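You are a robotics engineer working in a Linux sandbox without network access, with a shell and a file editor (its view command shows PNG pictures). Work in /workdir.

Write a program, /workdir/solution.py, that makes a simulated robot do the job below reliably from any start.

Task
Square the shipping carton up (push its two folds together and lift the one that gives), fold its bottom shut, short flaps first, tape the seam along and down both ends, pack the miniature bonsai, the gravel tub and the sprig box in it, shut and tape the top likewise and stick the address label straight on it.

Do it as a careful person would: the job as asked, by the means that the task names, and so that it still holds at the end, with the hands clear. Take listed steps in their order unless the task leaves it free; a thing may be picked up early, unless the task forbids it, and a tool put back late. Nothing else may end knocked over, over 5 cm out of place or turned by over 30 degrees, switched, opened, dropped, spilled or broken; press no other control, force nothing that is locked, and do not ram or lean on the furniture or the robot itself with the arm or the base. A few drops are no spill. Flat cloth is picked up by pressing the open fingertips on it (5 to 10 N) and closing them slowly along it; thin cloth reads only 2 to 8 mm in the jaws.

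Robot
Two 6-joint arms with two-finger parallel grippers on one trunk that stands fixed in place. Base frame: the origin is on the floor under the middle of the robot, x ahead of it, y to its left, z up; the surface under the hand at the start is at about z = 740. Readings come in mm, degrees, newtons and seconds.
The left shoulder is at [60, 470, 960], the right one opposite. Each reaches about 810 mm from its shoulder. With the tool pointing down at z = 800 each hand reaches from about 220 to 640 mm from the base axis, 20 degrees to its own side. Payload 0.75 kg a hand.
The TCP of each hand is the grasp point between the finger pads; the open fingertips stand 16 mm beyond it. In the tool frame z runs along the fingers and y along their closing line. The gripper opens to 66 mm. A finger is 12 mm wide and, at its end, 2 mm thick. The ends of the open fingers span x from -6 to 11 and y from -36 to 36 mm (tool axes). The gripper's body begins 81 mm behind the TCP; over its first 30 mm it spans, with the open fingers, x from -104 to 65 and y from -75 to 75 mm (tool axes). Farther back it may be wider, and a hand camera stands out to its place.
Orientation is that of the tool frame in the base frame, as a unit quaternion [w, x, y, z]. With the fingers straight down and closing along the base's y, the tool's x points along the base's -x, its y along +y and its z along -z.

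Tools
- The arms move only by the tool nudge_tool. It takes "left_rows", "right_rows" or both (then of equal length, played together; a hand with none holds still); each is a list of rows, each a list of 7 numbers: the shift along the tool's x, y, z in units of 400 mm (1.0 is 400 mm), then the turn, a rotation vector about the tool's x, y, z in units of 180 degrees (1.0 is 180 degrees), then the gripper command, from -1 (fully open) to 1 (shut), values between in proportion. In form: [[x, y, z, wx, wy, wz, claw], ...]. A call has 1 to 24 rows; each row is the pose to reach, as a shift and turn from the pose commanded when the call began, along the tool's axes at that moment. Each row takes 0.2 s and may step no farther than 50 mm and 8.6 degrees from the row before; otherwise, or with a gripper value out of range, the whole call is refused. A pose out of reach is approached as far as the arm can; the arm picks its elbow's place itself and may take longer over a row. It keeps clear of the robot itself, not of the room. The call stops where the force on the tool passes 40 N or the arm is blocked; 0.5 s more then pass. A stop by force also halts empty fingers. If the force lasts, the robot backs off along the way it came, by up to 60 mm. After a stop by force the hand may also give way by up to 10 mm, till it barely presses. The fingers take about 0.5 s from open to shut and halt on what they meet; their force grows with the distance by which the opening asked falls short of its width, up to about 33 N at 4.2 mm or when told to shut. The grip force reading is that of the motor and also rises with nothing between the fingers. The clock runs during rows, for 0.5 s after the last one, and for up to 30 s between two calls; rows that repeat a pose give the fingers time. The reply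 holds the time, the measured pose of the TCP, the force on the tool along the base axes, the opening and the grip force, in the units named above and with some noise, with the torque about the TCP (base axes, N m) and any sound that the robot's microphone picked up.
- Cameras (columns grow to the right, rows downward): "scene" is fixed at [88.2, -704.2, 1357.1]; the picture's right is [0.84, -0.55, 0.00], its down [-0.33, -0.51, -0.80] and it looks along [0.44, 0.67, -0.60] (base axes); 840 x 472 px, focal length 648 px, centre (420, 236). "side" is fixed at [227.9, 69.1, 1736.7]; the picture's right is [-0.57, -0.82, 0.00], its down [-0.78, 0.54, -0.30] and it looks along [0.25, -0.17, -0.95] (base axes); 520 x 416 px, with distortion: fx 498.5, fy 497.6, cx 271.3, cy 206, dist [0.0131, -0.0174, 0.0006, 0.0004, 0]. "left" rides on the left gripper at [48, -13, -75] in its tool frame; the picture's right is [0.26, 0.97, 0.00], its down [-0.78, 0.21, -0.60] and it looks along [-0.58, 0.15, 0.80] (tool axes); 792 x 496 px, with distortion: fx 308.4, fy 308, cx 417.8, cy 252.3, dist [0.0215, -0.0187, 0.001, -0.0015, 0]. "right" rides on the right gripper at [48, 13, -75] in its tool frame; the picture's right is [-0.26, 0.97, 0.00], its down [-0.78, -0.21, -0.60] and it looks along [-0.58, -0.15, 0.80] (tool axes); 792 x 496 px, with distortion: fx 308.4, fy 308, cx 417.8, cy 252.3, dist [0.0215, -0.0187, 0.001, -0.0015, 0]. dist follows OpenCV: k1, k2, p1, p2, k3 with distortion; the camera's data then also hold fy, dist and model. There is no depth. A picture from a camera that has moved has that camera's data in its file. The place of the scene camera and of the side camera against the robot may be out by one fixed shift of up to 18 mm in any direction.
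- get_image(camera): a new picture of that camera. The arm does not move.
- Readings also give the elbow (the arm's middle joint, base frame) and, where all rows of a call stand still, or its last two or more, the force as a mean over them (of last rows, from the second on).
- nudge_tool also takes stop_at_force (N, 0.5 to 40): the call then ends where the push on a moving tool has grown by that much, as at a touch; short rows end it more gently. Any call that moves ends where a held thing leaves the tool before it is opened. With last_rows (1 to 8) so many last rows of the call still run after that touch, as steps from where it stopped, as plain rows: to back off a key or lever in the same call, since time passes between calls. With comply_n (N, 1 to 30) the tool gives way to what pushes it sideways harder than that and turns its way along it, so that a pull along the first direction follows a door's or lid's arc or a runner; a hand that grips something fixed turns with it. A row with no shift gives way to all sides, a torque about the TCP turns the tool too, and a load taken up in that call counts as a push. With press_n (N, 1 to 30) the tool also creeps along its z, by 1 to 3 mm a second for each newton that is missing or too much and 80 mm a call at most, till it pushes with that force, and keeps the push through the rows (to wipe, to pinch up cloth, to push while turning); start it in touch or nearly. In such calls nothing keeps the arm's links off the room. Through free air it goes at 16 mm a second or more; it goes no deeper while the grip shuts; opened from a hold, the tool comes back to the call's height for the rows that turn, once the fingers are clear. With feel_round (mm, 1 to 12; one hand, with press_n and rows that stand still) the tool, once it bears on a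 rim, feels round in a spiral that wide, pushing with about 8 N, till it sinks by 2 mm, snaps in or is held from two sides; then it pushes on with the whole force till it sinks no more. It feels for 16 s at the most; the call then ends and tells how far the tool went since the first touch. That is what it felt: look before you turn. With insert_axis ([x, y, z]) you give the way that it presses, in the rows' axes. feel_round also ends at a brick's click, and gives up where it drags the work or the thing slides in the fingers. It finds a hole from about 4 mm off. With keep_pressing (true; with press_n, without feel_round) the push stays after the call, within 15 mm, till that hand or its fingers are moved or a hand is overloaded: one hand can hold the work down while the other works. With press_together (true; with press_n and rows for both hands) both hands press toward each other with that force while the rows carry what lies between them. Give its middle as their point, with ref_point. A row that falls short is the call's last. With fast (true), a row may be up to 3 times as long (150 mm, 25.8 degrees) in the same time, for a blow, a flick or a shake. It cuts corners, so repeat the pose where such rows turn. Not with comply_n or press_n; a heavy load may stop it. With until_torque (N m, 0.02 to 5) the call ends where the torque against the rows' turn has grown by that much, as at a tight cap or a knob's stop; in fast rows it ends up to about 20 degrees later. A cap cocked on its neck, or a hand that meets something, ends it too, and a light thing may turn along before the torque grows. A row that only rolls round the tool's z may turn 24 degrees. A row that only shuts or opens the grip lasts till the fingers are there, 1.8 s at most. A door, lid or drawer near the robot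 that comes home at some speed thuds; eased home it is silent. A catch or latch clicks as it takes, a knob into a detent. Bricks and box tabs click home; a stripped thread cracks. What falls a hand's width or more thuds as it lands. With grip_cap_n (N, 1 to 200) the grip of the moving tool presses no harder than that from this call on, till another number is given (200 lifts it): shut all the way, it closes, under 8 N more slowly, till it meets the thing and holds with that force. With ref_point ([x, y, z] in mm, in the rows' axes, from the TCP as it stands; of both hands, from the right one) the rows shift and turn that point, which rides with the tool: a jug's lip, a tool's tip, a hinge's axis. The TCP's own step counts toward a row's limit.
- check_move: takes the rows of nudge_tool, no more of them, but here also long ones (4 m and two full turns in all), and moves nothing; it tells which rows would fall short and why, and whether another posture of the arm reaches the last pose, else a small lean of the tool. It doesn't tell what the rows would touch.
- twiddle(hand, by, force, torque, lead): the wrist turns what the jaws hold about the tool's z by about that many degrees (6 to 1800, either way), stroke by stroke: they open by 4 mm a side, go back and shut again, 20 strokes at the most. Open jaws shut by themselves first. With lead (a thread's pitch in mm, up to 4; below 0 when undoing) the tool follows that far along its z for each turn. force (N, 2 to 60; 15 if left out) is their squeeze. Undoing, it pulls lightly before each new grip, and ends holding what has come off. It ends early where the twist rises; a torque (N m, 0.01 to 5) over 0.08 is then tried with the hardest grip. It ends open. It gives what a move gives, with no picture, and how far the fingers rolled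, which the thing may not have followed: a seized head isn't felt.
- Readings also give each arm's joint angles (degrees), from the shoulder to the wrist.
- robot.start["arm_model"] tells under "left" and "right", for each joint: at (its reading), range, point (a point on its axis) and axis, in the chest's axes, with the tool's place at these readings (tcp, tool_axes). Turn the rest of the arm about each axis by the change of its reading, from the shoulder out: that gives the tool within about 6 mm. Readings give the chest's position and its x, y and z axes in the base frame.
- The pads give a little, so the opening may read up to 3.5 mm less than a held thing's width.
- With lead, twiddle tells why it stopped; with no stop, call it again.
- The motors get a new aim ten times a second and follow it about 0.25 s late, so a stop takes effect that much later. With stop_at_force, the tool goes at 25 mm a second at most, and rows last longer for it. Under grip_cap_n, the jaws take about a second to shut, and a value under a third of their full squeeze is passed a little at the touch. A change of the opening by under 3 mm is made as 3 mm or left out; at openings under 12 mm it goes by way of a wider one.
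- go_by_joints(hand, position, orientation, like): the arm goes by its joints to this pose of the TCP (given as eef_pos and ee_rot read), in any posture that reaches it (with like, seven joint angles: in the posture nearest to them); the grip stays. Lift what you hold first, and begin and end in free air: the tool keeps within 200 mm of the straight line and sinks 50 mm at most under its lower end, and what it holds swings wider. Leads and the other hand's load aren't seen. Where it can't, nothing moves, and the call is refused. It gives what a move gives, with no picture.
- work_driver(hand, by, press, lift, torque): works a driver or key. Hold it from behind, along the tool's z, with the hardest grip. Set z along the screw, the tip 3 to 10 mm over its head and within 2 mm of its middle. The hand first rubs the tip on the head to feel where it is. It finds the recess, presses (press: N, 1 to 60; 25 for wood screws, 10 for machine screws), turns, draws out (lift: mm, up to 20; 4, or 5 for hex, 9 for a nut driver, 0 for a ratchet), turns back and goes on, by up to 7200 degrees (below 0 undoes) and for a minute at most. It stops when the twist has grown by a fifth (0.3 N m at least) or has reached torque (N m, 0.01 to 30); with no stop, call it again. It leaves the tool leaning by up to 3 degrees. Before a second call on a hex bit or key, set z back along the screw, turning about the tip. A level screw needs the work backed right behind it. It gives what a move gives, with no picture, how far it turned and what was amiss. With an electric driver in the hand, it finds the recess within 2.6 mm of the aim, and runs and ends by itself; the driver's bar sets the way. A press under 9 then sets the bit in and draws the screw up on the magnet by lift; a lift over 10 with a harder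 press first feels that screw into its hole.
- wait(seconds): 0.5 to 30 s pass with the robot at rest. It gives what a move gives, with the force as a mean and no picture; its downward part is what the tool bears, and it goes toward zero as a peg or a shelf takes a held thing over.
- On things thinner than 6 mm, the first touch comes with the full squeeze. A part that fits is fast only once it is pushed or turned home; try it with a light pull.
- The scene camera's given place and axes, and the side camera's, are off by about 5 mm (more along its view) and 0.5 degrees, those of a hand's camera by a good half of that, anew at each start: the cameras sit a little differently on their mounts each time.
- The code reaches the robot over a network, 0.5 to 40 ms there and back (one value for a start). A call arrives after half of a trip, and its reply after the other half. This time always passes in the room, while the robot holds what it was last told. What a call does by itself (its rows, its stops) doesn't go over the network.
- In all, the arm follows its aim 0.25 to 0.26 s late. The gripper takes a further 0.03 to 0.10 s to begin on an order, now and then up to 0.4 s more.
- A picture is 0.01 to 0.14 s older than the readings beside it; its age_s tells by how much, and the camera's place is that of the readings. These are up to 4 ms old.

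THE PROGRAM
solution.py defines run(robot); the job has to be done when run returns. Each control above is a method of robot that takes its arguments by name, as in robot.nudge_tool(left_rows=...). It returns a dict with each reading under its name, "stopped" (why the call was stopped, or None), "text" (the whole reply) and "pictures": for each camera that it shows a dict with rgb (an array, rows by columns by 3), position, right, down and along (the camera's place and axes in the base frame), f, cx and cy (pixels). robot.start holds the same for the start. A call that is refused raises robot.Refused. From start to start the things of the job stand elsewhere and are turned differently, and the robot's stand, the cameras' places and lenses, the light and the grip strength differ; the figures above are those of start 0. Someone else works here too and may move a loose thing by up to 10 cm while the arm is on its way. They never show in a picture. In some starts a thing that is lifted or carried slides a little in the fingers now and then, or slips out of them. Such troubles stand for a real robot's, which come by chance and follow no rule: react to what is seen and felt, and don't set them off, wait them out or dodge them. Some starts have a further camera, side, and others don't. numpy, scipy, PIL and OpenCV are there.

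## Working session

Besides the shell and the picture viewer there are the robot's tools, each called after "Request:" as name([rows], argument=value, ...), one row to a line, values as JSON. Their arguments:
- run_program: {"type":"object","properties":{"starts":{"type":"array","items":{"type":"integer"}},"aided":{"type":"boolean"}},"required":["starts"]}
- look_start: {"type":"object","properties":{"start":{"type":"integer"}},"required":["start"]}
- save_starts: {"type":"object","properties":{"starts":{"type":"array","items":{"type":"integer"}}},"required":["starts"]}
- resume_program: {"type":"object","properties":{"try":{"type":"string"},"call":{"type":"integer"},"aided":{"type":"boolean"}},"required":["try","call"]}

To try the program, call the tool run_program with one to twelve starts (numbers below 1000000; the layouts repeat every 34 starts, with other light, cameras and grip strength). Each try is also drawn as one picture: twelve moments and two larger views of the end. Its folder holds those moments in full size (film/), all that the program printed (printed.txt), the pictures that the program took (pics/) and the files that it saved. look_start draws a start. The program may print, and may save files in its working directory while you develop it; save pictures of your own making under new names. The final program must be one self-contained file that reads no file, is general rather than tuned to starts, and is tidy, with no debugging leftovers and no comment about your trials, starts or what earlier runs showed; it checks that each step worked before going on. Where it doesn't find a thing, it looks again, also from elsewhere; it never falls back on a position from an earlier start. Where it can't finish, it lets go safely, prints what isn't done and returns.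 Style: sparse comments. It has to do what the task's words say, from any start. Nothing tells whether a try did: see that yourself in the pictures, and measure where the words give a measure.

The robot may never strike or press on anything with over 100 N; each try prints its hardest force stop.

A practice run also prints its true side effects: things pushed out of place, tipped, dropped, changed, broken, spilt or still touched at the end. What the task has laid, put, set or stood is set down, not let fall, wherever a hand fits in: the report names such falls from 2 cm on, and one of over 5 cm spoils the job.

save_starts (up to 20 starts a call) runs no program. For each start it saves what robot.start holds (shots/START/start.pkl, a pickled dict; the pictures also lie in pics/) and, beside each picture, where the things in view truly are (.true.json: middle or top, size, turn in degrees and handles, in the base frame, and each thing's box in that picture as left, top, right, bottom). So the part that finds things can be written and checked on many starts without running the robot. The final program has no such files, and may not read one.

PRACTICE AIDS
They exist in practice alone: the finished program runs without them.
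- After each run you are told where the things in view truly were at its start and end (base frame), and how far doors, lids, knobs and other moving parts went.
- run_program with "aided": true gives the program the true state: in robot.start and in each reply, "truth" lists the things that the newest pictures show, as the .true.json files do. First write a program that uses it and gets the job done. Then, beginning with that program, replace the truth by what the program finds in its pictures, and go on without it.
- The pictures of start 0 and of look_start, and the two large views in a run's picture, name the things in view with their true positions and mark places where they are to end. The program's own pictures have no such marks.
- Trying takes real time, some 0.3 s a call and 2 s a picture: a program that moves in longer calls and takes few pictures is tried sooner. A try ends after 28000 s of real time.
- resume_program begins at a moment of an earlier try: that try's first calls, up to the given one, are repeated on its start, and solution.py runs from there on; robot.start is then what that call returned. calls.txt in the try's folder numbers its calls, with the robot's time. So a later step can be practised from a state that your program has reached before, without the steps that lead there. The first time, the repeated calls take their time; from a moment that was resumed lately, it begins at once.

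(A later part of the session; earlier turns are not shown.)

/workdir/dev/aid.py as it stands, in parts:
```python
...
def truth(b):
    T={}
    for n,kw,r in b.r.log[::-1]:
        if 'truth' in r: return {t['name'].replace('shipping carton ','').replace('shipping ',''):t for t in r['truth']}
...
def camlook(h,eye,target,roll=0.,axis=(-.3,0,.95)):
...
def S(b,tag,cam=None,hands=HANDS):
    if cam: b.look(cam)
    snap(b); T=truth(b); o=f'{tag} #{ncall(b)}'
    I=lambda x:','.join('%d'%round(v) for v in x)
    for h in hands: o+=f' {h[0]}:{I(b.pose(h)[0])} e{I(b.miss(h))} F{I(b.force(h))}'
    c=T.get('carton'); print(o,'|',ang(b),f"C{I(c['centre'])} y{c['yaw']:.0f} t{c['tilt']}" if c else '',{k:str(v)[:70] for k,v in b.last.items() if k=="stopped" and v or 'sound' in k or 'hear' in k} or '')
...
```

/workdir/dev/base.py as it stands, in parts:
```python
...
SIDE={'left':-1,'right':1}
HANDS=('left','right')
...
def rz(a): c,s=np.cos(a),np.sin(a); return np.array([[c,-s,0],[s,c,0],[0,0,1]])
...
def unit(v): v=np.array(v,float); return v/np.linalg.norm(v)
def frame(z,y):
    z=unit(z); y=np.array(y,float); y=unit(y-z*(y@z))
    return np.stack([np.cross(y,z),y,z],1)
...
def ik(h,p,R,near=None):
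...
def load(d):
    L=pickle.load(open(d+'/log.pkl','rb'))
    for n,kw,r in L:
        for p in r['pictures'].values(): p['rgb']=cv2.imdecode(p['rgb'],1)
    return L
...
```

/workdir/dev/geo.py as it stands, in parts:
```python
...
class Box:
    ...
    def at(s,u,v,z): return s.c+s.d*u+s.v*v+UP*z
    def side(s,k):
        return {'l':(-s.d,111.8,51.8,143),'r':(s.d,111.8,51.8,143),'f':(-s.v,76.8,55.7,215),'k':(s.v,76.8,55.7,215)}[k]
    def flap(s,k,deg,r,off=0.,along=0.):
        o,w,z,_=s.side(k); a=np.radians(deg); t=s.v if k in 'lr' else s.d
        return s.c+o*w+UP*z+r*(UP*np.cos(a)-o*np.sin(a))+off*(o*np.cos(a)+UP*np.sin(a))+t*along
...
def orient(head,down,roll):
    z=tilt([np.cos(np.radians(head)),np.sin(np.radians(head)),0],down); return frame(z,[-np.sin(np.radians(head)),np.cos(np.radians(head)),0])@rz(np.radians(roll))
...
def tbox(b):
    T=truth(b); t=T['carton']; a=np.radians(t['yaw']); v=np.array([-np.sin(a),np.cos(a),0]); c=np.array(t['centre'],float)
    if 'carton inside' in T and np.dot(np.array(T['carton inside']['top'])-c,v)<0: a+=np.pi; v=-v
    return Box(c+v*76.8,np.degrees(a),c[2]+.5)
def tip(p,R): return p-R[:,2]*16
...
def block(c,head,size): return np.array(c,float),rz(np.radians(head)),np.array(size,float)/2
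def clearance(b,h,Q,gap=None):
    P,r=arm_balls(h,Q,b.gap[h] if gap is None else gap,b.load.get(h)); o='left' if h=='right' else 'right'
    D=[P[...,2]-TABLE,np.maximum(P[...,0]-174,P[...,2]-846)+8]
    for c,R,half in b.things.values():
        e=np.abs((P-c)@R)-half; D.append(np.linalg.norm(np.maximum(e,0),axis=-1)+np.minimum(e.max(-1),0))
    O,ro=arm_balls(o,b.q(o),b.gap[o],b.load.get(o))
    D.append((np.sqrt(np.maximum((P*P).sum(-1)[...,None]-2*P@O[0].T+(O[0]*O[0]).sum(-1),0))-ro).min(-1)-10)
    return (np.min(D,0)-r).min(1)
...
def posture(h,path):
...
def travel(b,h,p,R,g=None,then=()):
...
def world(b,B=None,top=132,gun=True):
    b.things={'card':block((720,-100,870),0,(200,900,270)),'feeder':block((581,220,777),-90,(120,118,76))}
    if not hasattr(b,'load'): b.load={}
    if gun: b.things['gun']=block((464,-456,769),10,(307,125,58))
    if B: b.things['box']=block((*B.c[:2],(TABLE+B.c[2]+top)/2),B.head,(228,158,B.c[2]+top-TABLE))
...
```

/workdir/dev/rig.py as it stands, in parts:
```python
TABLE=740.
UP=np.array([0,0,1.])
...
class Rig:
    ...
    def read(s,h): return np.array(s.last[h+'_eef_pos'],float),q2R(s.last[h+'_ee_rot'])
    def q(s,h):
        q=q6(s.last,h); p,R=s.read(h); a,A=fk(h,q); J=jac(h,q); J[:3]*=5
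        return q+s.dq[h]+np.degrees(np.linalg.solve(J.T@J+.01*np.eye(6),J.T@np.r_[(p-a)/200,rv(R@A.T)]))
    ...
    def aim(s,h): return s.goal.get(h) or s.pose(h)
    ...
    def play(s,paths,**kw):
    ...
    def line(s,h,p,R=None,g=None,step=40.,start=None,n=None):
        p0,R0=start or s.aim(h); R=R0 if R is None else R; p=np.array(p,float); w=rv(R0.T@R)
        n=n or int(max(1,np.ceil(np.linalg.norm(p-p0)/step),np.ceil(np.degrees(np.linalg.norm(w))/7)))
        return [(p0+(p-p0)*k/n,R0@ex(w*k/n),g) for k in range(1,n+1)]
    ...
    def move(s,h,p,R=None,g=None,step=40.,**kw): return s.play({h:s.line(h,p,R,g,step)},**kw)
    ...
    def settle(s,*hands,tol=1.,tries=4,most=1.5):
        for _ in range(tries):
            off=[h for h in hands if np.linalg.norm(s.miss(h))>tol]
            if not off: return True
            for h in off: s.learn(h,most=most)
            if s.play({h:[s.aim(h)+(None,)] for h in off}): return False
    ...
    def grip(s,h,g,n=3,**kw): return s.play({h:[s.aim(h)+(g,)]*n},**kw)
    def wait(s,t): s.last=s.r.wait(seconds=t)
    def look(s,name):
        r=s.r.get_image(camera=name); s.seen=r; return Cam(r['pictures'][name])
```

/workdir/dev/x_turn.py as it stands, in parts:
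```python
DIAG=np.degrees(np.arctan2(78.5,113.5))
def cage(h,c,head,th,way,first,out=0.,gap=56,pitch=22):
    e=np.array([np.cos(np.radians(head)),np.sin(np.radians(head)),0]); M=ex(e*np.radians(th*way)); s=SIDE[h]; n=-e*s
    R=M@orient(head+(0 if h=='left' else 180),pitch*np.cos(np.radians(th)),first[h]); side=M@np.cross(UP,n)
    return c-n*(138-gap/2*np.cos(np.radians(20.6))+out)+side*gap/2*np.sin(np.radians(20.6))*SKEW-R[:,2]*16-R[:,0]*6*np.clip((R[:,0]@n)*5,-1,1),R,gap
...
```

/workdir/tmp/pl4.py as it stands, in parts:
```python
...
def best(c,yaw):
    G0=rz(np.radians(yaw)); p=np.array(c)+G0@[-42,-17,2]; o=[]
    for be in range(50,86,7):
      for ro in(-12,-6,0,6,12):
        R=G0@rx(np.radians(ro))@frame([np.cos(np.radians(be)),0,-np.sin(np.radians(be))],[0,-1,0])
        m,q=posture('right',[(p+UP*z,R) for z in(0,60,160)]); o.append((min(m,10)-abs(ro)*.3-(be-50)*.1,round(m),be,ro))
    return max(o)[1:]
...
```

View /workdir/tmp/m.png

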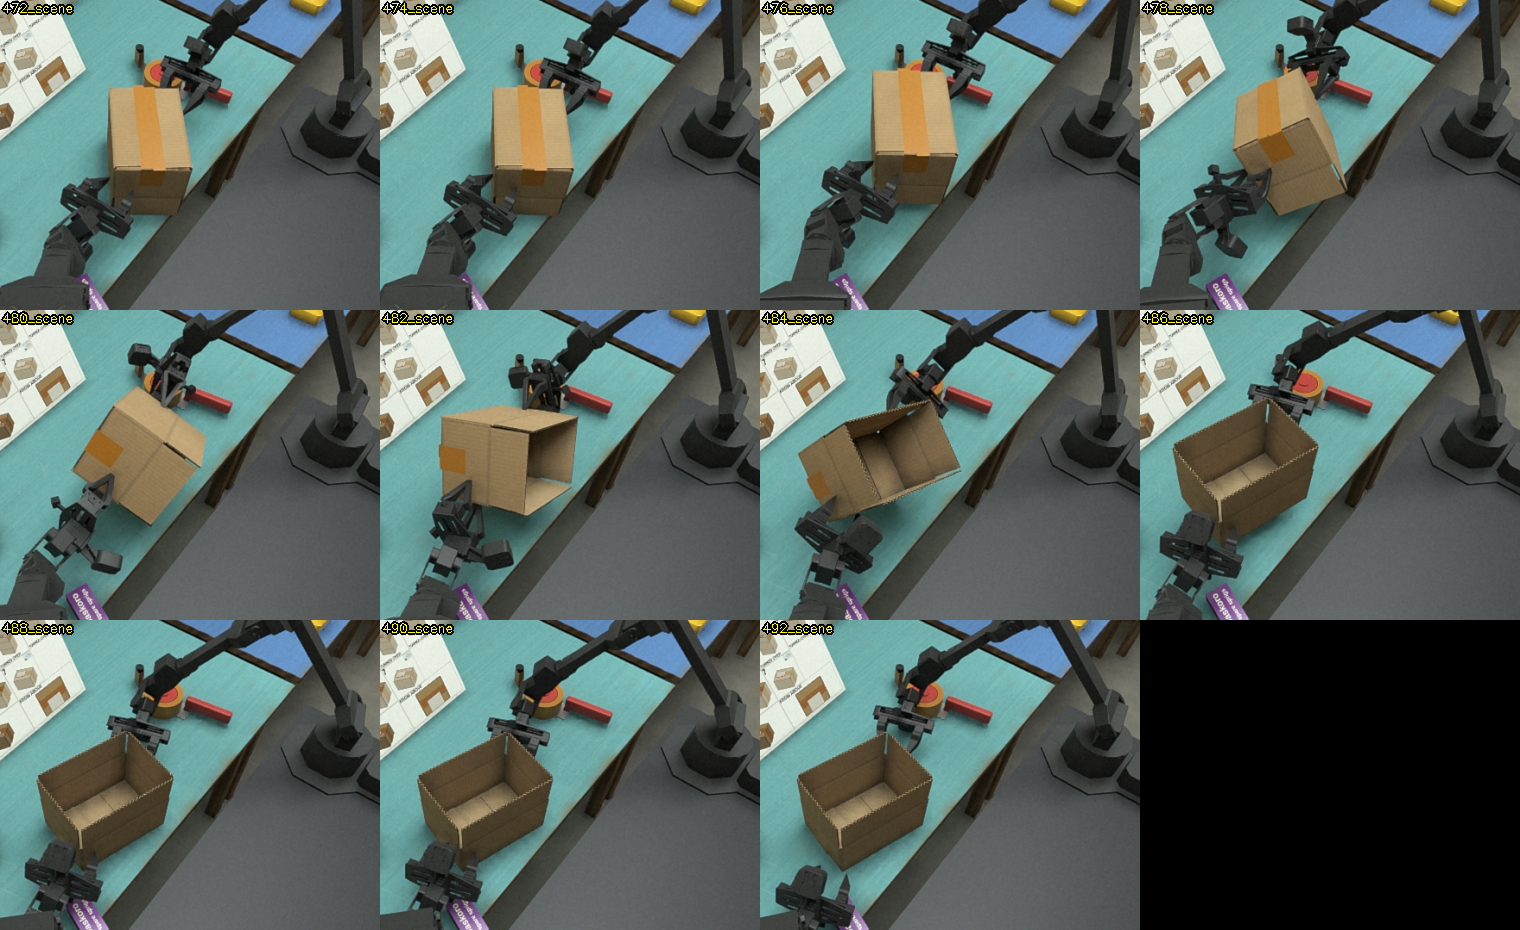

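```bash
cd /workdir
cat > dev/x_splay.py <<'E'
def top_pinch(B,h,a,back=0.,lean=35.,roll=0):
    k='k' if h=='left' else 'f'; o=B.side(k)[0]; al,le=np.radians([a,lean]); up=UP*np.cos(al)-o*np.sin(al); z=-SIDE[h]*B.d*np.sin(le)-up*np.cos(le)
    R=frame(z,np.cross(up,-SIDE[h]*B.d))@rz(np.radians(roll)); return B.flap(k,a,68,0,20*SIDE[h])-z*back,R
def peek(b,eye,target,tag):
    p,R=camlook('left',np.array(eye,float),target); travel(b,'left',p,R); b.look('left')
def main(b):
    b.look('scene'); B=tbox(b); print(B.c,B.head); B=Box(B.c,B.head%180-180,797.2); world(b,B)
    b.play({h:b.line(h,b.aim(h)[0]+UP*170+B.d*30*SIDE[h]) for h in HANDS})
    b.things['items']=block((360,250,783),0,(260,220,86))
    peek(b,(400,200,900),(540,220,800),'f1'); peek(b,(520,60,880),(540,220,800),'f2'); peek(b,(380,220,880),(456,315,780),'bonsai'); peek(b,(330,160,880),(312,283,770),'tub')
    T=Box((375,5),-78,797.2); P={}
    for h in HANDS:
        P[h]=max(([top_pinch(B,h,0,45,roll=r),top_pinch(B,h,0,roll=r)]+[top_pinch(T,h,a,roll=r) for a in range(0,-46,-5)] for r in(0,180)),key=lambda P:min(posture(h,P)[0],20)+3*(P[0][1][2,0]<0)); print(h,posture(h,P[h]))
        travel(b,h,*P[h][0],44,P[h])
    b.settle(*HANDS); b.play({h:b.line(h,*P[h][1],step=15) for h in HANDS}); b.settle(*HANDS); b.play({h:[b.aim(h)+(0,)]*4 for h in HANDS}); S(b,'pinch','scene')
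    roll={h:0 if np.allclose(P[h][1][1],top_pinch(B,h,0)[1]) else 180 for h in HANDS}
    b.play({h:[top_pinch(Box(B.c+(T.c-B.c)*t,B.head+(T.head-B.head)*t,797.2),h,0,roll=roll[h])+(0,) for t in np.linspace(0,1,9)[1:]] for h in HANDS}); S(b,'moved','scene')
    for a0,a1 in((0,-20),(-20,-45)):
        for h in HANDS: o=T.side('k' if h=='left' else 'f')[0]; b.push[h]=o*3-UP*2; b.twist[h]=np.cross(UP,o)*.35
        b.play({h:[top_pinch(T,h,a,roll=roll[h])+(0,) for a in np.linspace(a0,a1,6)[1:]] for h in HANDS}); S(b,f'a{a1}','scene')
    b.wait(5)
    for h in HANDS: b.push[h]=np.zeros(3); b.twist[h]=np.zeros(3)
    b.play({h:[top_pinch(T,h,a,roll=roll[h])+(0,) for a in np.linspace(-45,-22,5)[1:]] for h in HANDS}); b.play({h:[b.aim(h)+(24,)]*3 for h in HANDS})
    b.play({h:b.line(h,*top_pinch(T,h,-22,55,roll=roll[h]),step=15) for h in HANDS}); S(b,'free','scene'); b.look('side')
E
./mk dev/x_splay.py 066 430; cat tmp/out.txt | cut -c1-200 | head -4
```

```text
[535.  -86.7 797.5] -108.0
Traceback (most recent call last):
  File "/workdir/solution.py", line 412, in main
    peek(b,(400,200,900),(540,220,800),'f1'); peek(b,(520,60,880),(540,220,800),'f2'); peek(b,(380,220,880),(456,315,780),'bonsai'); peek(b,(330,160,880),(312,283,770),'tub')
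  File "/workdir/solution.py", line 407, in peek
    p,R=camlook('left',np.array(eye,float),target); travel(b,'left',p,R); b.look('left')
  File "/workdir/solution.py", line 377, in travel
    if m<-2: raise ValueError(f'{h} hand cannot reach {np.round(p)} {m:.0f} {qb}')
ValueError: left hand cannot reach [511. 146. 853.] -9 [ 51.5  74.3  19.4 -52.8 108.2 161.2]
[535.  -86.7 797.5] -108.0
Traceback (most recent call last):
  File "/workdir/solution.py", line 412, in main
    peek(b,(400,200,900),(540,220,800),'f1'); peek(b,(520,60,880),(540,220,800),'f2'); peek(b,(380,220,880),(456,315,780),'bonsai'); peek(b,(330,160,880),(312,283,770),'tub')
```

```bash
cd /workdir && python3 - <<'E'
s=open('dev/geo.py').read()
s=s.replace("""    if 'carton inside' in T and np.dot(np.array(T['carton inside']['top'])-c,v)<0: a+=np.pi; v=-v
    return Box(c+v*76.8,np.degrees(a),c[2]+.5)""","""    if sum((np.array(x['centre'])-c)@v for n,x in T.items() if 'wall' in n or 'flap' in n)<0: v=-v
    return Box(c+v*76.8,np.degrees(a)%180-180,c[2]+.5)""")
open('dev/geo.py','w').write(s)
s=open('dev/x_splay.py').read()
s=s.replace("(520,60,880)","(450,130,900)")
open('dev/x_splay.py','w').write(s)
E
./mk dev/x_splay.py 066 430; cat tmp/out.txt | cut -c1-200 | head -4
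```

```text
[389.  -39.3 797.5] -108.0
left (-99, None)
Traceback (most recent call last):
  File "/workdir/solution.py", line 224, in run
    try: main(b)
  File "/workdir/solution.py", line 416, in main
    travel(b,h,*P[h][0],44,P[h])
  File "/workdir/solution.py", line 377, in travel
    if m<-2: raise ValueError(f'{h} hand cannot reach {np.round(p)} {m:.0f} {qb}')
ValueError: left hand cannot reach [476. -19. 958.] -99 None
[389.  -39.3 797.5] -108.0
left (-99, None)
Traceback (most recent call last):
  File "/workdir/solution.py", line 224, in run
```

```bash
cd /workdir && sed -i 's/lean=35\./lean=55./; s/B.flap(k,a,68,0,20\*SIDE\[h\])-z\*back/B.flap(k,a,67,0,45*SIDE[h])+up*back/; s/top_pinch(B,h,0,45,roll=r)/top_pinch(B,h,0,35,roll=r)/' dev/x_splay.py; ./mk dev/x_splay.py 066 430; cat tmp/out.txt | cut -c1-200 | head -4
```

```text
dry ok, calls 47
[389.  -39.3 797.5] -108.0
left (np.float64(5.304919394509739), array([ 35.7,  52.7,  41.9,  54.8,  72.9, -83.6]))
right (np.float64(5.367396425275961), array([ 53.2,   4.5, 123.5, -84.3, -15.4,  73. ]))
pinch #465 l:476,-20,921 e0,0,1 F2,-4,-3 r:301,-59,917 e-1,-1,-2 F-2,0,1 | kb90.3 kt-0.9 ft1.4 lb90.0 lt-0.1 lw87.4 rb90.0 rt0.1 rw87.4 C462,-63,797 y-108 t90 
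```

Request:
resume_program(try="066_start7", call=430, aided=true)

```text
start 7: the program ran to its end; ended at 560 s after 47 calls; force stops 0; side effects: none; picture: runs/067_start7/film.png
truly, at the start (base frame, mm): shipping carton middle [450.0, -55.0, 742.0], turned -90.0 degrees; miniature bonsai middle [456.0, 315.0, 783.0], turned -162.0 degrees; shipping carton inside top [400.0, -55.0, 818.0], turned -90.0 degrees; gravel tub middle [312.0, 283.0, 771.0], turned 174.0 degrees; sprig box middle [315.0, 152.0, 757.0], turned -12.0 degrees; address label middle [555.0, 220.0, 815.0], turned -90.0 degrees; shipping carton front bottom flap middle [356.0, -55.0, 742.0], turned to 0.0 degrees (shut 90.0, open 0.0); shipping carton left bottom flap middle [360.0, -20.0, 748.0], turned to 0.0 degrees (shut 90.0, open 0.0); shipping carton back bottom flap middle [356.0, -205.0, 751.0], turned to 0.0 degrees (shut 90.0, open 0.0); shipping carton left wall middle [450.0, -20.0, 748.0], turned to 2.0 degrees (shut 90.0, open 0.0); shipping carton back wall middle [450.0, -205.0, 751.0], turned to 178.0 degrees (shut 90.0, open 0.0); label feeder middle [581.0, 220.0, 777.0], turned -90.0 degrees; shipping carton left top flap middle [540.0, -20.0, 748.0], turned to 0.0 degrees (shut 90.0, open 0.0); shipping carton front top flap middle [544.0, -55.0, 742.0], turned to 0.0 degrees (shut 90.0, open 0.0); shipping carton back top flap middle [544.0, -205.0, 751.0], turned to 0.0 degrees (shut 90.0, open 0.0); red tape gun middle [464.0, -456.0, 769.0], turned 10.0 degrees
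truly, at the end (base frame, mm): shipping carton middle [471.0, 20.0, 797.0], turned -90.0 degrees; miniature bonsai middle [456.0, 315.0, 783.0], turned -162.0 degrees; shipping carton inside top [395.0, 21.0, 748.0], turned -90.0 degrees; gravel tub middle [312.0, 283.0, 771.0], turned 174.0 degrees; sprig box middle [266.0, 163.0, 757.0], turned -20.0 degrees; address label middle [555.0, 220.0, 815.0], turned -90.0 degrees; shipping carton front top flap middle [472.0, 20.0, 891.0], turned to -1.1 degrees (shut 90.0, open 0.0); shipping carton back top flap middle [318.0, 14.0, 891.0], turned to 0.5 degrees (shut 90.0, open 0.0); shipping carton left top flap middle [396.0, 108.0, 881.0], turned to 33.0 degrees (shut 90.0, open 0.0); shipping carton right top flap middle [394.0, -95.0, 887.0], turned to -0.2 degrees (shut 90.0, open 0.0); shipping carton back wall middle [318.0, 14.0, 797.0], turned to 92.6 degrees (shut 90.0, open 0.0); shipping carton left wall middle [395.0, 129.0, 797.0], turned to 87.4 degrees (shut 90.0, open 0.0); shipping carton right wall middle [394.0, -95.0, 797.0], turned to 87.4 degrees (shut 90.0, open 0.0); shipping carton front bottom flap middle [433.0, 20.0, 742.0], turned to 90.2 degrees (shut 90.0, open 0.0); shipping carton left bottom flap middle [396.0, 91.0, 746.0], turned to 89.9 degrees (shut 90.0, open 0.0); shipping carton right bottom flap middle [393.0, -56.0, 746.0], turned to 89.9 degrees (shut 90.0, open 0.0)
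truly, parts that move: shipping carton front bottom flap turns from 90 (shut) to 0 (open) degrees: 0 at the start, 0 to 90.3 on the way, 90.2 at the end; shipping carton left bottom flap turns from 90 (shut) to 0 (open) degrees: 0 at the start, 0 to 90 on the way, 89.9 at the end; shipping carton back bottom flap turns from 90 (shut) to 0 (open) degrees: 0 at the start, 0 to 90.3 on the way, 90.2 at the end; shipping carton left wall turns from 90 (shut) to 0 (open) degrees: 2 at the start, 2 to 87.5 on the way, 87.4 at the end; shipping carton back wall turns from 90 (shut) to 0 (open) degrees: 178 at the start, 92.5 to 178 on the way, 92.6 at the end; shipping carton left top flap turns from 90 (shut) to 0 (open) degrees: 0 at the start, -0.1 to 34.3 on the way, 33 at the end; shipping carton front top flap turns from 90 (shut) to 0 (open) degrees: 0 at the start, -4.9 to 1.6 on the way, -1.1 at the end; shipping carton back top flap turns from 90 (shut) to 0 (open) degrees: 0 at the start, -1 to 3.4 on the way, 0.5 at the end
```

```bash
cd /workdir && ./last | cut -c1-170; ./mo left 2 792 - -4:; cp tmp/m.png tmp/m2.png; ./mo scene 5 380 300,20,740,380 -5:
```

```text
/workdir/runs/067_start7
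[389.  -39.3 797.5] -108.0
  ! stopped in row 8 (left hand): the arm was blocked (hand on something outside); the commanded pose is now the measured one
left (np.float64(5.304919394509739), array([ 35.7,  52.7,  41.9,  54.8,  72.9, -83.6]))
right (np.float64(5.367396425275961), array([ 53.2,   4.5, 123.5, -84.3, -15.4,  73. ]))
pinch #465 l:478,-20,919 e2,1,0 F0,0,0 r:296,-66,898 e-6,-8,-22 F0,1,2 | kb90.3 kt2.8 fb90.2 ft1.4 lt33.1 lw87.4 rb90.0 rt-0.2 rw87.4 C467,-70,797 y-103 t90 
moved #467 l:447,67,919 e6,2,-1 F5,-2,0 r:304,-60,899 e-5,-5,-21 F-3,-2,0 | kb90.3 kt3.4 fb90.2 ft0.3 lb90.0 lt33.1 lw87.4 rt-0.2 rw87.4 C459,16,798 y-77 t90 
a-20 #469 l:472,79,912 e8,9,-4 F-4,2,1 r:273,-66,889 e-14,-7,-27 F2,3,-1 | kb90.3 kt0.4 fb90.2 ft-4.9 lt33.1 lw87.4 rb89.9 rt-0.2 rw87.4 C450,20,796 y-75 t75 
a-45 #471 l:494,84,893 e7,9,-7 F-6,2,0 r:248,-75,871 e-15,-11,-29 F1,0,2 | kb90.2 kt0.4 fb90.2 ft-4.9 lb89.9 lt33.1 lw87.4 rb89.9 rt-0.2 rw87.4 C427,14,802 y-76 t50 
free #476 l:485,74,963 e-1,0,-3 F-1,0,-3 r:263,-70,944 e-2,-6,-22 F0,0,-3 | kt0.5 fb90.2 ft-1.1 lb89.9 lt33.0 lw87.4 rb89.9 rt-0.2 rw87.4 C471,20,797 y-90 t90 
/workdir/runs/067_start7 4 (992, 1584, 3)
/workdir/runs/067_start7 5 (310, 1900, 3)
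```

View /workdir/tmp/m2.png

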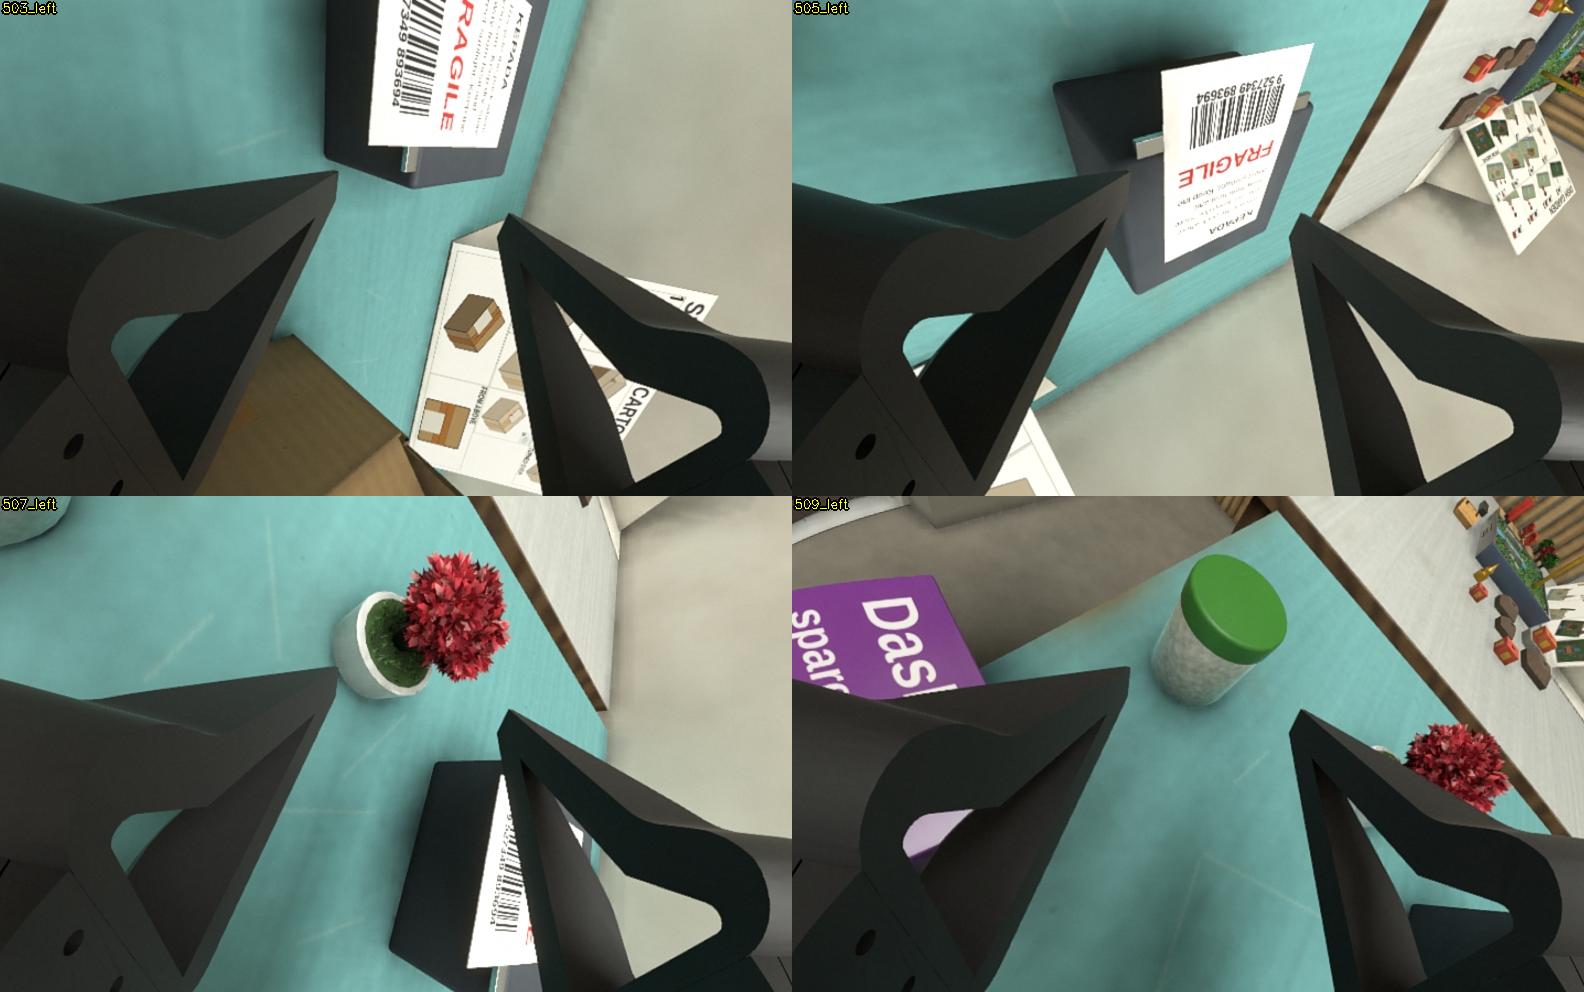

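View /workdir/tmp/m.png

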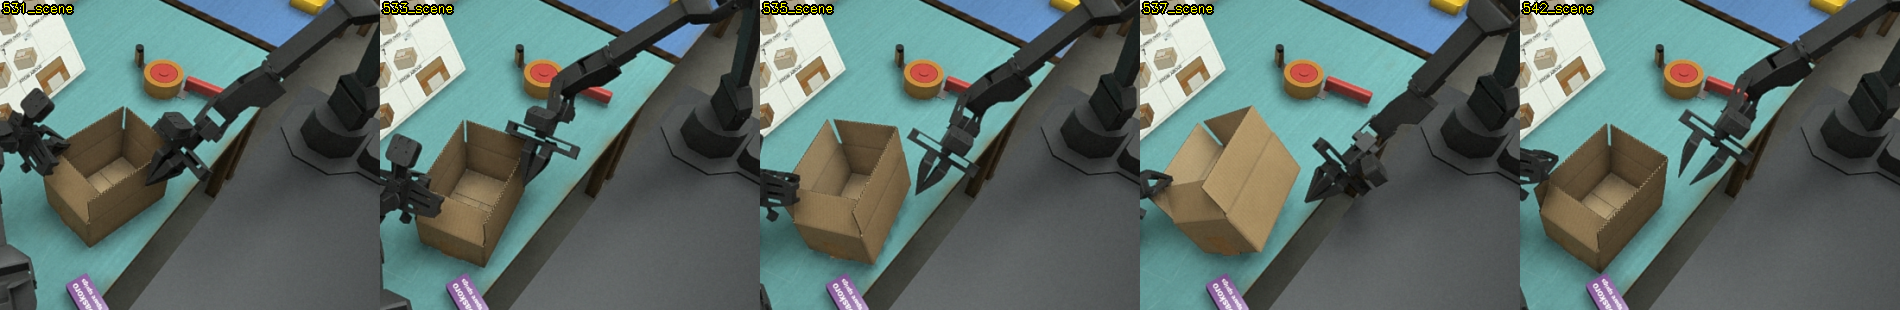

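```bash
cd /workdir
python3 - <<'E'
s=open('dev/x_turn.py').read()
s=s[:s.index('def main')]+'''def turn(b,B,c2,h2):
    c0=B.at(0,0,-11); h0=B.head-DIAG; c2=np.array([*c2,740+68.]); best=[]
    def path(h,way,first):
        P=[cage(h,c0+UP*z,h0,0,way,first) for z in(0,15,30,50)]
        for t in np.linspace(0,1,31)[1:]:
            c=c0+(c2-c0)*t; c[2]=911+30*np.sin(np.pi*t)-25*t*t; P.append(cage(h,c,h0+(h2-h0)*t,180*t,way,first))
        return P+[cage(h,c2+UP*z,h2,180,way,first) for z in(55,35,20,10,4,0)]
    for way in(1,-1):
        o=[max(((posture(h,path(h,way,{h:f}))[0],f) for f in(0,180))) for h in HANDS]; print(way,o); best.append((min(o)[0],way,{h:x[1] for h,x in zip(HANDS,o)}))
    _,way,first=max(best,key=lambda x:x[0]); P={h:path(h,way,first) for h in HANDS}
    for h in HANDS: travel(b,h,*cage(h,c0,h0,0,way,first,45),P[h])
    b.play({h:b.line(h,cage(h,c0,h0,0,way,first,5)[0],step=15) for h in HANDS}); b.settle(*HANDS)
    for i,j in((0,1),(1,4),(4,14),(14,24),(24,34),(34,40)):
        n=unit(P['right'][j-1][0]-P['left'][j-1][0])
        for h in HANDS: b.push[h]=-n*SIDE[h]*6+UP*.6
        b.play({h:P[h][i:j]*(3 if j==1 else 1) for h in HANDS})
    S(b,'down','scene')
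    for h in HANDS: b.push[h]=np.zeros(3)
    b.play({h:b.line(h,cage(h,c2,h2,180,way,first,60)[0]+UP*25,step=12) for h in HANDS}); S(b,'turned','scene')
'''
open('dev/turn.py','w').write(s)
E
cat > dev/splay.py <<'E'
def top_pinch(B,h,a,back=0.,lean=35.,roll=0):
    k='k' if h=='left' else 'f'; o=B.side(k)[0]; al,le=np.radians([a,lean]); up=UP*np.cos(al)-o*np.sin(al); z=-SIDE[h]*B.d*np.sin(le)-up*np.cos(le)
    R=frame(z,np.cross(up,-SIDE[h]*B.d))@rz(np.radians(roll)); return B.flap(k,a,66,0,np.interp(lean,[35,55],[20,45])*SIDE[h])+up*back,R
def splay(b,B,T):
    world(b,B); how={}
    def path(h,k): return [top_pinch(B,h,0,35,*k),top_pinch(B,h,0,0,*k)]+[top_pinch(Box(B.c+(T.c-B.c)*t,B.head+(T.head-B.head)*t,797.2),h,0,0,*k) for t in np.linspace(0,1,9)[1:]]+[top_pinch(T,h,a,0,*k) for a in range(-5,-46,-5)]
    for h in HANDS:
        how[h]=max(((le,r) for le in(25,35,45,55) for r in(0,180)),key=lambda k:min(posture(h,path(h,k))[0],20)-k[0]*.05); print(h,how[h],posture(h,path(h,how[h])))
    P={h:path(h,how[h]) for h in HANDS}
    for h in HANDS: travel(b,h,*P[h][0],44,P[h])
    b.settle(*HANDS); b.play({h:b.line(h,*P[h][1],step=15) for h in HANDS}); b.settle(*HANDS); b.play({h:[b.aim(h)+(0,)]*4 for h in HANDS}); S(b,'pinch','scene')
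    b.play({h:[x+(0,) for x in P[h][2:10]] for h in HANDS}); S(b,'moved','scene')
    for i,j in((10,14),(14,19)):
        for h in HANDS: o=T.side('k' if h=='left' else 'f')[0]; b.push[h]=o*3-UP*2; b.twist[h]=np.cross(UP,o)*.35
        b.play({h:[x+(0,) for x in P[h][i:j]] for h in HANDS}); S(b,f'a{j}','scene')
    b.wait(5)
    for h in HANDS: b.push[h]=np.zeros(3); b.twist[h]=np.zeros(3)
    b.play({h:[x+(0,) for x in P[h][17:12:-1]] for h in HANDS}); b.play({h:[b.aim(h)+(24,)]*3 for h in HANDS})
    b.play({h:b.line(h,*top_pinch(T,h,-20,50,*how[h]),step=15) for h in HANDS}); S(b,'splayed','scene')
E
cat > dev/x_t.py <<'E'
def main(b):
    b.look('scene'); B=tbox(b); B.c+=B.d*3; world(b,B,60); turn(b,B,(385,5),-60)
    B=tbox(b); B.c-=B.d*3; B.c[2]=797.2; print(B.c,B.head); splay(b,B,Box((378,12),-80,797.2))
E
./mk dev/turn.py+dev/splay.py+dev/x_t.py 066 397; cat tmp/out.txt | cut -c1-150 | head -14
```

```text
no snapshot KeyError(397)
dry ok, calls 53
1 [(np.float64(-2.716984671525182), 180), (np.float64(13.54174780362171), 180)]
-1 [(np.float64(24.67970819558797), 180), (np.float64(13.54174780362171), 0)]
down #420 l:332,111,817 e3,-10,8 F3,-5,1 r:427,-94,813 e-14,18,4 F0,-1,-2 | kb90.3 kt-1.0 fb90.3 lb90.0 lt-0.1 lw87.5 rb90.0 rw87.5 C309,-212,871 y-49
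turned #422 l:298,175,836 e-1,1,2 F3,-5,1 r:475,-163,847 e4,1,13 F0,-1,-2 | kb90.3 kt-1.0 fb90.3 lb90.0 lt-0.1 lw87.5 rb90.0 rw87.5 C309,-212,871 y-49
[ 365.  -159.4  797.2] -49.0
left (45, 0) (np.float64(10.961672459019677), array([ 60.9,  35.2,  69.3, -16. ,  32.1,  22.1]))
right (55, 180) (np.float64(19.565963646790447), array([ 15. ,  16.9, 105.7,  47.4,  89.7,  49.3]))
pinch #439 l:401,-84,918 e-1,0,-1 F3,-5,1 r:336,-244,917 e-1,0,-2 F0,-1,-2 | kb90.3 kt-1.0 fb90.3 lb90.0 lt-0.1 lw87.5 rb90.0 rw87.5 C309,-212,871 y-4
moved #441 l:446,60,916 e-2,3,-3 F3,-5,1 r:310,-44,913 e0,1,-6 F0,-1,-2 | kb90.3 kt-1.0 fb90.3 lb90.0 lt-0.1 lw87.5 rb90.0 rw87.5 C309,-212,871 y-49 t
a14 #443 l:479,71,901 e8,10,-14 F3,-5,1 r:276,-51,907 e-12,-1,-8 F0,-1,-2 | kb90.3 kt-1.0 fb90.3 lb90.0 lt-0.1 lw87.5 rb90.0 rw87.5 C309,-212,871 y-49
a19 #445 l:502,76,886 e8,10,-13 F3,-5,1 r:251,-57,883 e-13,-4,-17 F0,-1,-2 | kb90.3 kt-1.0 fb90.3 lb90.0 lt-0.1 lw87.5 rb90.0 rw87.5 C309,-212,871 y-4
splayed #450 l:488,65,965 e1,1,3 F3,-5,1 r:271,-51,963 e0,2,1 F0,-1,-2 | kb90.3 kt-1.0 fb90.3 lb90.0 lt-0.1 lw87.5 rb90.0 rw87.5 C309,-212,871 y-49 t9
```

```bash
cd /workdir && ./mk dev/turn.py+dev/splay.py+dev/x_t.py 064 397
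```

```text
dry ok, calls 53
```

Request:
resume_program(try="064_start7", call=397, aided=true)

```text
start 7: the program ran to its end; ended at 541 s after 49 calls; force stops 0; side effects: none; picture: runs/068_start7/film.png
truly, at the start (base frame, mm): shipping carton middle [450.0, -55.0, 742.0], turned -90.0 degrees; miniature bonsai middle [456.0, 315.0, 783.0], turned -162.0 degrees; shipping carton inside top [400.0, -55.0, 818.0], turned -90.0 degrees; gravel tub middle [312.0, 283.0, 771.0], turned 174.0 degrees; sprig box middle [315.0, 152.0, 757.0], turned -12.0 degrees; address label middle [555.0, 220.0, 815.0], turned -90.0 degrees; shipping carton front bottom flap middle [356.0, -55.0, 742.0], turned to 0.0 degrees (shut 90.0, open 0.0); shipping carton left bottom flap middle [360.0, -20.0, 748.0], turned to 0.0 degrees (shut 90.0, open 0.0); shipping carton back bottom flap middle [356.0, -205.0, 751.0], turned to 0.0 degrees (shut 90.0, open 0.0); shipping carton left wall middle [450.0, -20.0, 748.0], turned to 2.0 degrees (shut 90.0, open 0.0); shipping carton back wall middle [450.0, -205.0, 751.0], turned to 178.0 degrees (shut 90.0, open 0.0); label feeder middle [581.0, 220.0, 777.0], turned -90.0 degrees; shipping carton left top flap middle [540.0, -20.0, 748.0], turned to 0.0 degrees (shut 90.0, open 0.0); shipping carton front top flap middle [544.0, -55.0, 742.0], turned to 0.0 degrees (shut 90.0, open 0.0); shipping carton back top flap middle [544.0, -205.0, 751.0], turned to 0.0 degrees (shut 90.0, open 0.0); red tape gun middle [464.0, -456.0, 769.0], turned 10.0 degrees
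truly, at the end (base frame, mm): shipping carton middle [452.0, 20.0, 797.0], turned -81.0 degrees; miniature bonsai middle [456.0, 315.0, 783.0], turned -162.0 degrees; shipping carton inside top [376.0, 8.0, 748.0], turned -81.0 degrees; gravel tub middle [312.0, 283.0, 771.0], turned 174.0 degrees; sprig box middle [266.0, 163.0, 757.0], turned -20.0 degrees; address label middle [555.0, 220.0, 815.0], turned -90.0 degrees; shipping carton front top flap middle [465.0, 22.0, 889.0], turned to -20.1 degrees (shut 90.0, open 0.0); shipping carton back top flap middle [288.0, -13.0, 889.0], turned to -21.2 degrees (shut 90.0, open 0.0); shipping carton left top flap middle [358.0, 115.0, 887.0], turned to -0.1 degrees (shut 90.0, open 0.0); shipping carton right top flap middle [395.0, -106.0, 887.0], turned to 0.1 degrees (shut 90.0, open 0.0); shipping carton back wall middle [301.0, -11.0, 797.0], turned to 92.6 degrees (shut 90.0, open 0.0); shipping carton left wall middle [358.0, 115.0, 797.0], turned to 87.4 degrees (shut 90.0, open 0.0); shipping carton right wall middle [395.0, -106.0, 797.0], turned to 87.4 degrees (shut 90.0, open 0.0); shipping carton front bottom flap middle [414.0, 14.0, 742.0], turned to 90.2 degrees (shut 90.0, open 0.0); shipping carton back bottom flap middle [339.0, -5.0, 742.0], turned to 90.2 degrees (shut 90.0, open 0.0); shipping carton left bottom flap middle [366.0, 77.0, 746.0], turned to 89.9 degrees (shut 90.0, open 0.0)
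truly, parts that move: shipping carton front bottom flap turns from 90 (shut) to 0 (open) degrees: 0 at the start, 0 to 90.3 on the way, 90.2 at the end; shipping carton left bottom flap turns from 90 (shut) to 0 (open) degrees: 0 at the start, 0 to 90 on the way, 89.9 at the end; shipping carton back bottom flap turns from 90 (shut) to 0 (open) degrees: 0 at the start, 0 to 90.3 on the way, 90.2 at the end; shipping carton left wall turns from 90 (shut) to 0 (open) degrees: 2 at the start, 2 to 87.5 on the way, 87.4 at the end; shipping carton back wall turns from 90 (shut) to 0 (open) degrees: 178 at the start, 92.5 to 178 on the way, 92.6 at the end; shipping carton left top flap turns from 90 (shut) to 0 (open) degrees: 0 at the start, -0.1 to 0 on the way, -0.1 at the end; shipping carton front top flap turns from 90 (shut) to 0 (open) degrees: 0 at the start, -45.1 to 1.6 on the way, -20.1 at the end; shipping carton back top flap turns from 90 (shut) to 0 (open) degrees: 0 at the start, -45 to 0 on the way, -21.2 at the end
```

```bash
cd /workdir && ./last | cut -c1-170; ./mo scene 5 380 300,20,740,380 -5:
```

```text
/workdir/runs/068_start7
1 [(np.float64(-2.716984671525182), 180), (np.float64(13.54174780362171), 180)]
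-1 [(np.float64(24.67970819558797), 180), (np.float64(13.54174780362171), 0)]
down #417 l:331,118,817 e2,-4,8 F-7,11,8 r:439,-112,812 e-2,0,4 F-4,-11,6 | kb90.3 kt-0.9 ft1.4 lb90.0 lt-0.1 lw87.4 rb90.0 rt0.1 rw87.4 C460,-5,797 y-97 t90 
turned #419 l:298,172,832 e-2,-2,-2 F1,-2,-4 r:471,-163,832 e0,1,-2 F0,0,-3 | kb90.3 kt-0.9 ft1.4 lb90.0 lt-0.1 lw87.4 rb90.0 rt0.1 rw87.4 C460,-4,797 y-98 t90 
[384.4   9.7 797.2] -98.0
left (55, 0) (np.float64(22.198398433107215), array([ 31.6,  35.3,  74.6,  60.3,  59.8, -94.1]))
right (55, 0) (np.float64(14.126999322720103), array([ 52.3,  10.8, 114.9, -97.1, -24.1,  79.7]))
pinch #435 l:464,43,919 e-3,-1,0 F-4,1,0 r:304,-25,918 e2,0,-1 F2,2,0 | kb90.3 kt-0.7 fb90.2 ft-0.8 lb90.0 lt-0.1 lw87.4 rt0.1 rw87.4 C458,-6,798 y-98 t90 
moved #437 l:444,67,919 e-2,-2,0 F4,-4,-1 r:312,-47,919 e2,-1,0 F-2,-2,0 | kb90.3 kt-0.7 fb90.2 ft-0.4 lb90.0 lt-0.1 lw87.4 rt0.1 rw87.4 C452,18,798 y-81 t90 
a14 #439 l:465,73,914 e-3,-1,-1 F-8,1,4 r:290,-51,914 e2,-1,-1 F6,4,0 | kb90.3 kt-19.7 fb90.2 ft-19.7 lb90.0 lt-0.1 lw87.4 rt0.1 rw87.4 C452,20,797 y-80 t90 
a19 #441 l:489,76,900 e-3,-1,0 F-8,1,4 r:265,-55,898 e0,-2,-2 F3,-1,5 | kb90.3 kt-44.3 fb90.2 ft-44.6 lb90.0 lt-0.1 lw87.4 rt0.1 rw87.4 C453,20,797 y-80 t90 
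splayed #446 l:485,76,959 e0,0,-3 F0,0,-3 r:272,-53,962 e1,0,0 F0,-1,-2 | kb90.2 kt-21.2 fb90.2 ft-20.1 lb89.9 lt-0.1 lw87.4 rt0.1 rw87.4 C452,20,797 y-81 t90 
/workdir/runs/068_start7 5 (310, 1900, 3)
```

View /workdir/tmp/m.png

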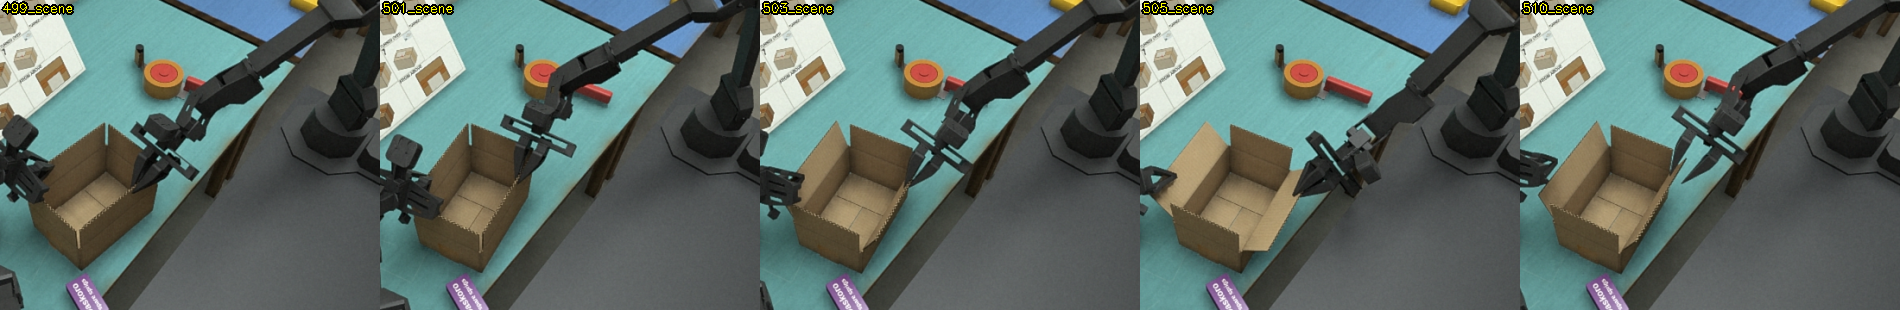

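```bash
cd /workdir
python3 - <<'E'
s=open('dev/geo.py').read()
s=s.replace("""    return Box(c+v*76.8,np.degrees(a)%180-180,c[2]+.5)""","""    m=next(((np.array(T[x]['centre'])+T[y]['centre'])/2 for x,y in(('carton','back wall'),('left wall','right wall')) if x in T and y in T),c+v*76.8)
    return Box(m,np.degrees(a)%180-180,c[2]+.3)""")
open('dev/geo.py','w').write(s)
E
cat > dev/pack.py <<'E'
ITEMS={'sprig box':dict(grip=36,u=-38,off=20,lean=0,turn=0,floor=747.5),'gravel tub':dict(grip=58,u=74,off=0,lean=16,turn=180,floor=747.5),'miniature bonsai':dict(grip=30,u=12,off=0,lean=-4,turn=180,floor=743.5)}
def down(head,lean):
    d=np.array([np.cos(np.radians(head)),np.sin(np.radians(head)),0]); z=-UP*np.cos(np.radians(lean))-d*np.sin(np.radians(lean))
    return frame(z,np.cross(UP,d)),d
def pack(b,B,name):
    h='left'; it=ITEMS[name]; t=truth(b)[name]; c=np.array([*t['centre'][:2],TABLE+it['grip']]); world(b,B)
    for n in ITEMS:
        x=truth(b).get(n)
        if x and n!=name: b.things[n]=block(x['centre'],x['yaw'],x['size'])
    R1,_=down(B.head+it['turn'],it['lean']); p1=B.at(it['u'],0,0); p1[2]=it['floor']+it['grip']
    def grasp(head):
        R,d=down(head,it['lean']); return c+d*it['off'],R
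    def score(head):
        p,R=grasp(head); m,q=posture(h,[(p,R),(p+UP*120,R)])
        return -99 if q is None else min(m,15)+min(clearance(b,h,q,66)[0],10)-abs(q[5]-ik(h,p1,R1)[5])*.02
    head=max([t['yaw'],t['yaw']+180] if it['off'] else range(0,360,15),key=score); p,R=grasp(head); print(name,head,score(head),posture(h,[(p1+UP*170,R1),(p1,R1)]))
    travel(b,h,p+UP*95,R,66,[(p,R)]); b.settle(h); S(b,'over','left',[h]); b.move(h,p,step=15); b.settle(h); b.grip(h,0,6,grip_cap_n=10); print(b.last['left_opening'],b.last['left_grasp_force'])
    b.push[h]=UP*1.; b.move(h,p+UP*110,step=20); S(b,'lifted','left',[h]); print(truth(b).get(name)['centre'])
    b.load[h]=np.array([[0,0,it['grip']-25,40.]]); top=p1.copy(); top[2]=950+it['grip']; travel(b,h,top,R1,None,[(p1,R1)]); b.settle(h); S(b,'above','left',[h])
    b.move(h,p1+UP*85,step=25); b.settle(h); b.move(h,p1+UP*3,step=10); S(b,'in','left',[h]); print(truth(b).get(name)); b.move(h,p1-UP*3); S(b,'set','left',[h])
    b.grip(h,66,3,grip_cap_n=200); b.load.pop(h); b.move(h,top,step=25); S(b,'out','left',[h]); x=truth(b).get(name); print(x and ((np.array(x['centre'])-B.c)@np.stack([B.d,B.v,UP],1),x['tilt'],x['yaw']))
E
cat > dev/x_t.py <<'E'
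def main(b):
    b.look('scene'); B=tbox(b); print(B.c,B.head); world(b,B); travel(b,'right',np.array([380,-400,1000.]),orient(20,60,0))
    for n in ITEMS:
        b.look('side'); pack(b,B,n)
    travel(b,'left',np.array([380,300,1000.]),orient(-20,70,0)); b.look('side'); S(b,'packed','scene')
E
./mk dev/pack.py+dev/x_t.py 068 446; grep -v '#' tmp/out.txt | cut -c1-150 | head -14
```

```text
87.4 rt0.1 rw87.4 C452,20,797 y-81 t90 
0.0 0.1
lifted #502 l:315,282,911 e3,-1,3 F0,0,-3 | kb90.2 kt-21.2 fb90.2 ft-20.1 lb89.9 lt-0.1 lw87.4 rt0.1 rw87.4 C452,20,797 y-81 t90 
[312.0, 283.0, 771.0]
Traceback (most recent call last):
  File "/workdir/solution.py", line 428, in main
    b.look('side'); pack(b,B,n)
  File "/workdir/solution.py", line 422, in pack
    b.load[h]=np.array([[0,0,it['grip']-25,40.]]); top=p1.copy(); top[2]=950+it['grip']; travel(b,h,top,R1,None,[(p1,R1)]); b.settle(h); S(b,'above','left',[h])
  File "/workdir/solution.py", line 378, in travel
    if m<-2: raise ValueError(f'{h} hand cannot reach {np.round(p)} {m:.0f} {qb}')
ValueError: left hand cannot reach [ 388.  -69. 1008.] -99 None
[376.5   4.5 797.3] -81.0
sprig box 160.0 22.700304931730752 (np.float64(20.34986275915311), array([ 54. ,  37.1,  54.7,  -0. ,  88.1, -27. ]))
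0.0 0.1
[266.0, 163.0, 757.0]
{'name': 'sprig box', 'centre': [266.0, 163.0, 757.0], 'size': [90.0, 50.0, 35.0], 'yaw': -20.0, 'tilt': 0, 'foot_top_z': [740.0, 775.0]}
(array([-173.8,  -84.3,  -40.3]), 0, -20.0)
gravel tub 90 23.769422785010864 (-99, None)
0.0 0.1
[312.0, 283.0, 771.0]
Traceback (most recent call last):
  File "/workdir/solution.py", line 428, in main
    b.look('side'); pack(b,B,n)
                    ~~~~^^^^^^^
  File "/workdir/solution.py", line 422, in pack
```

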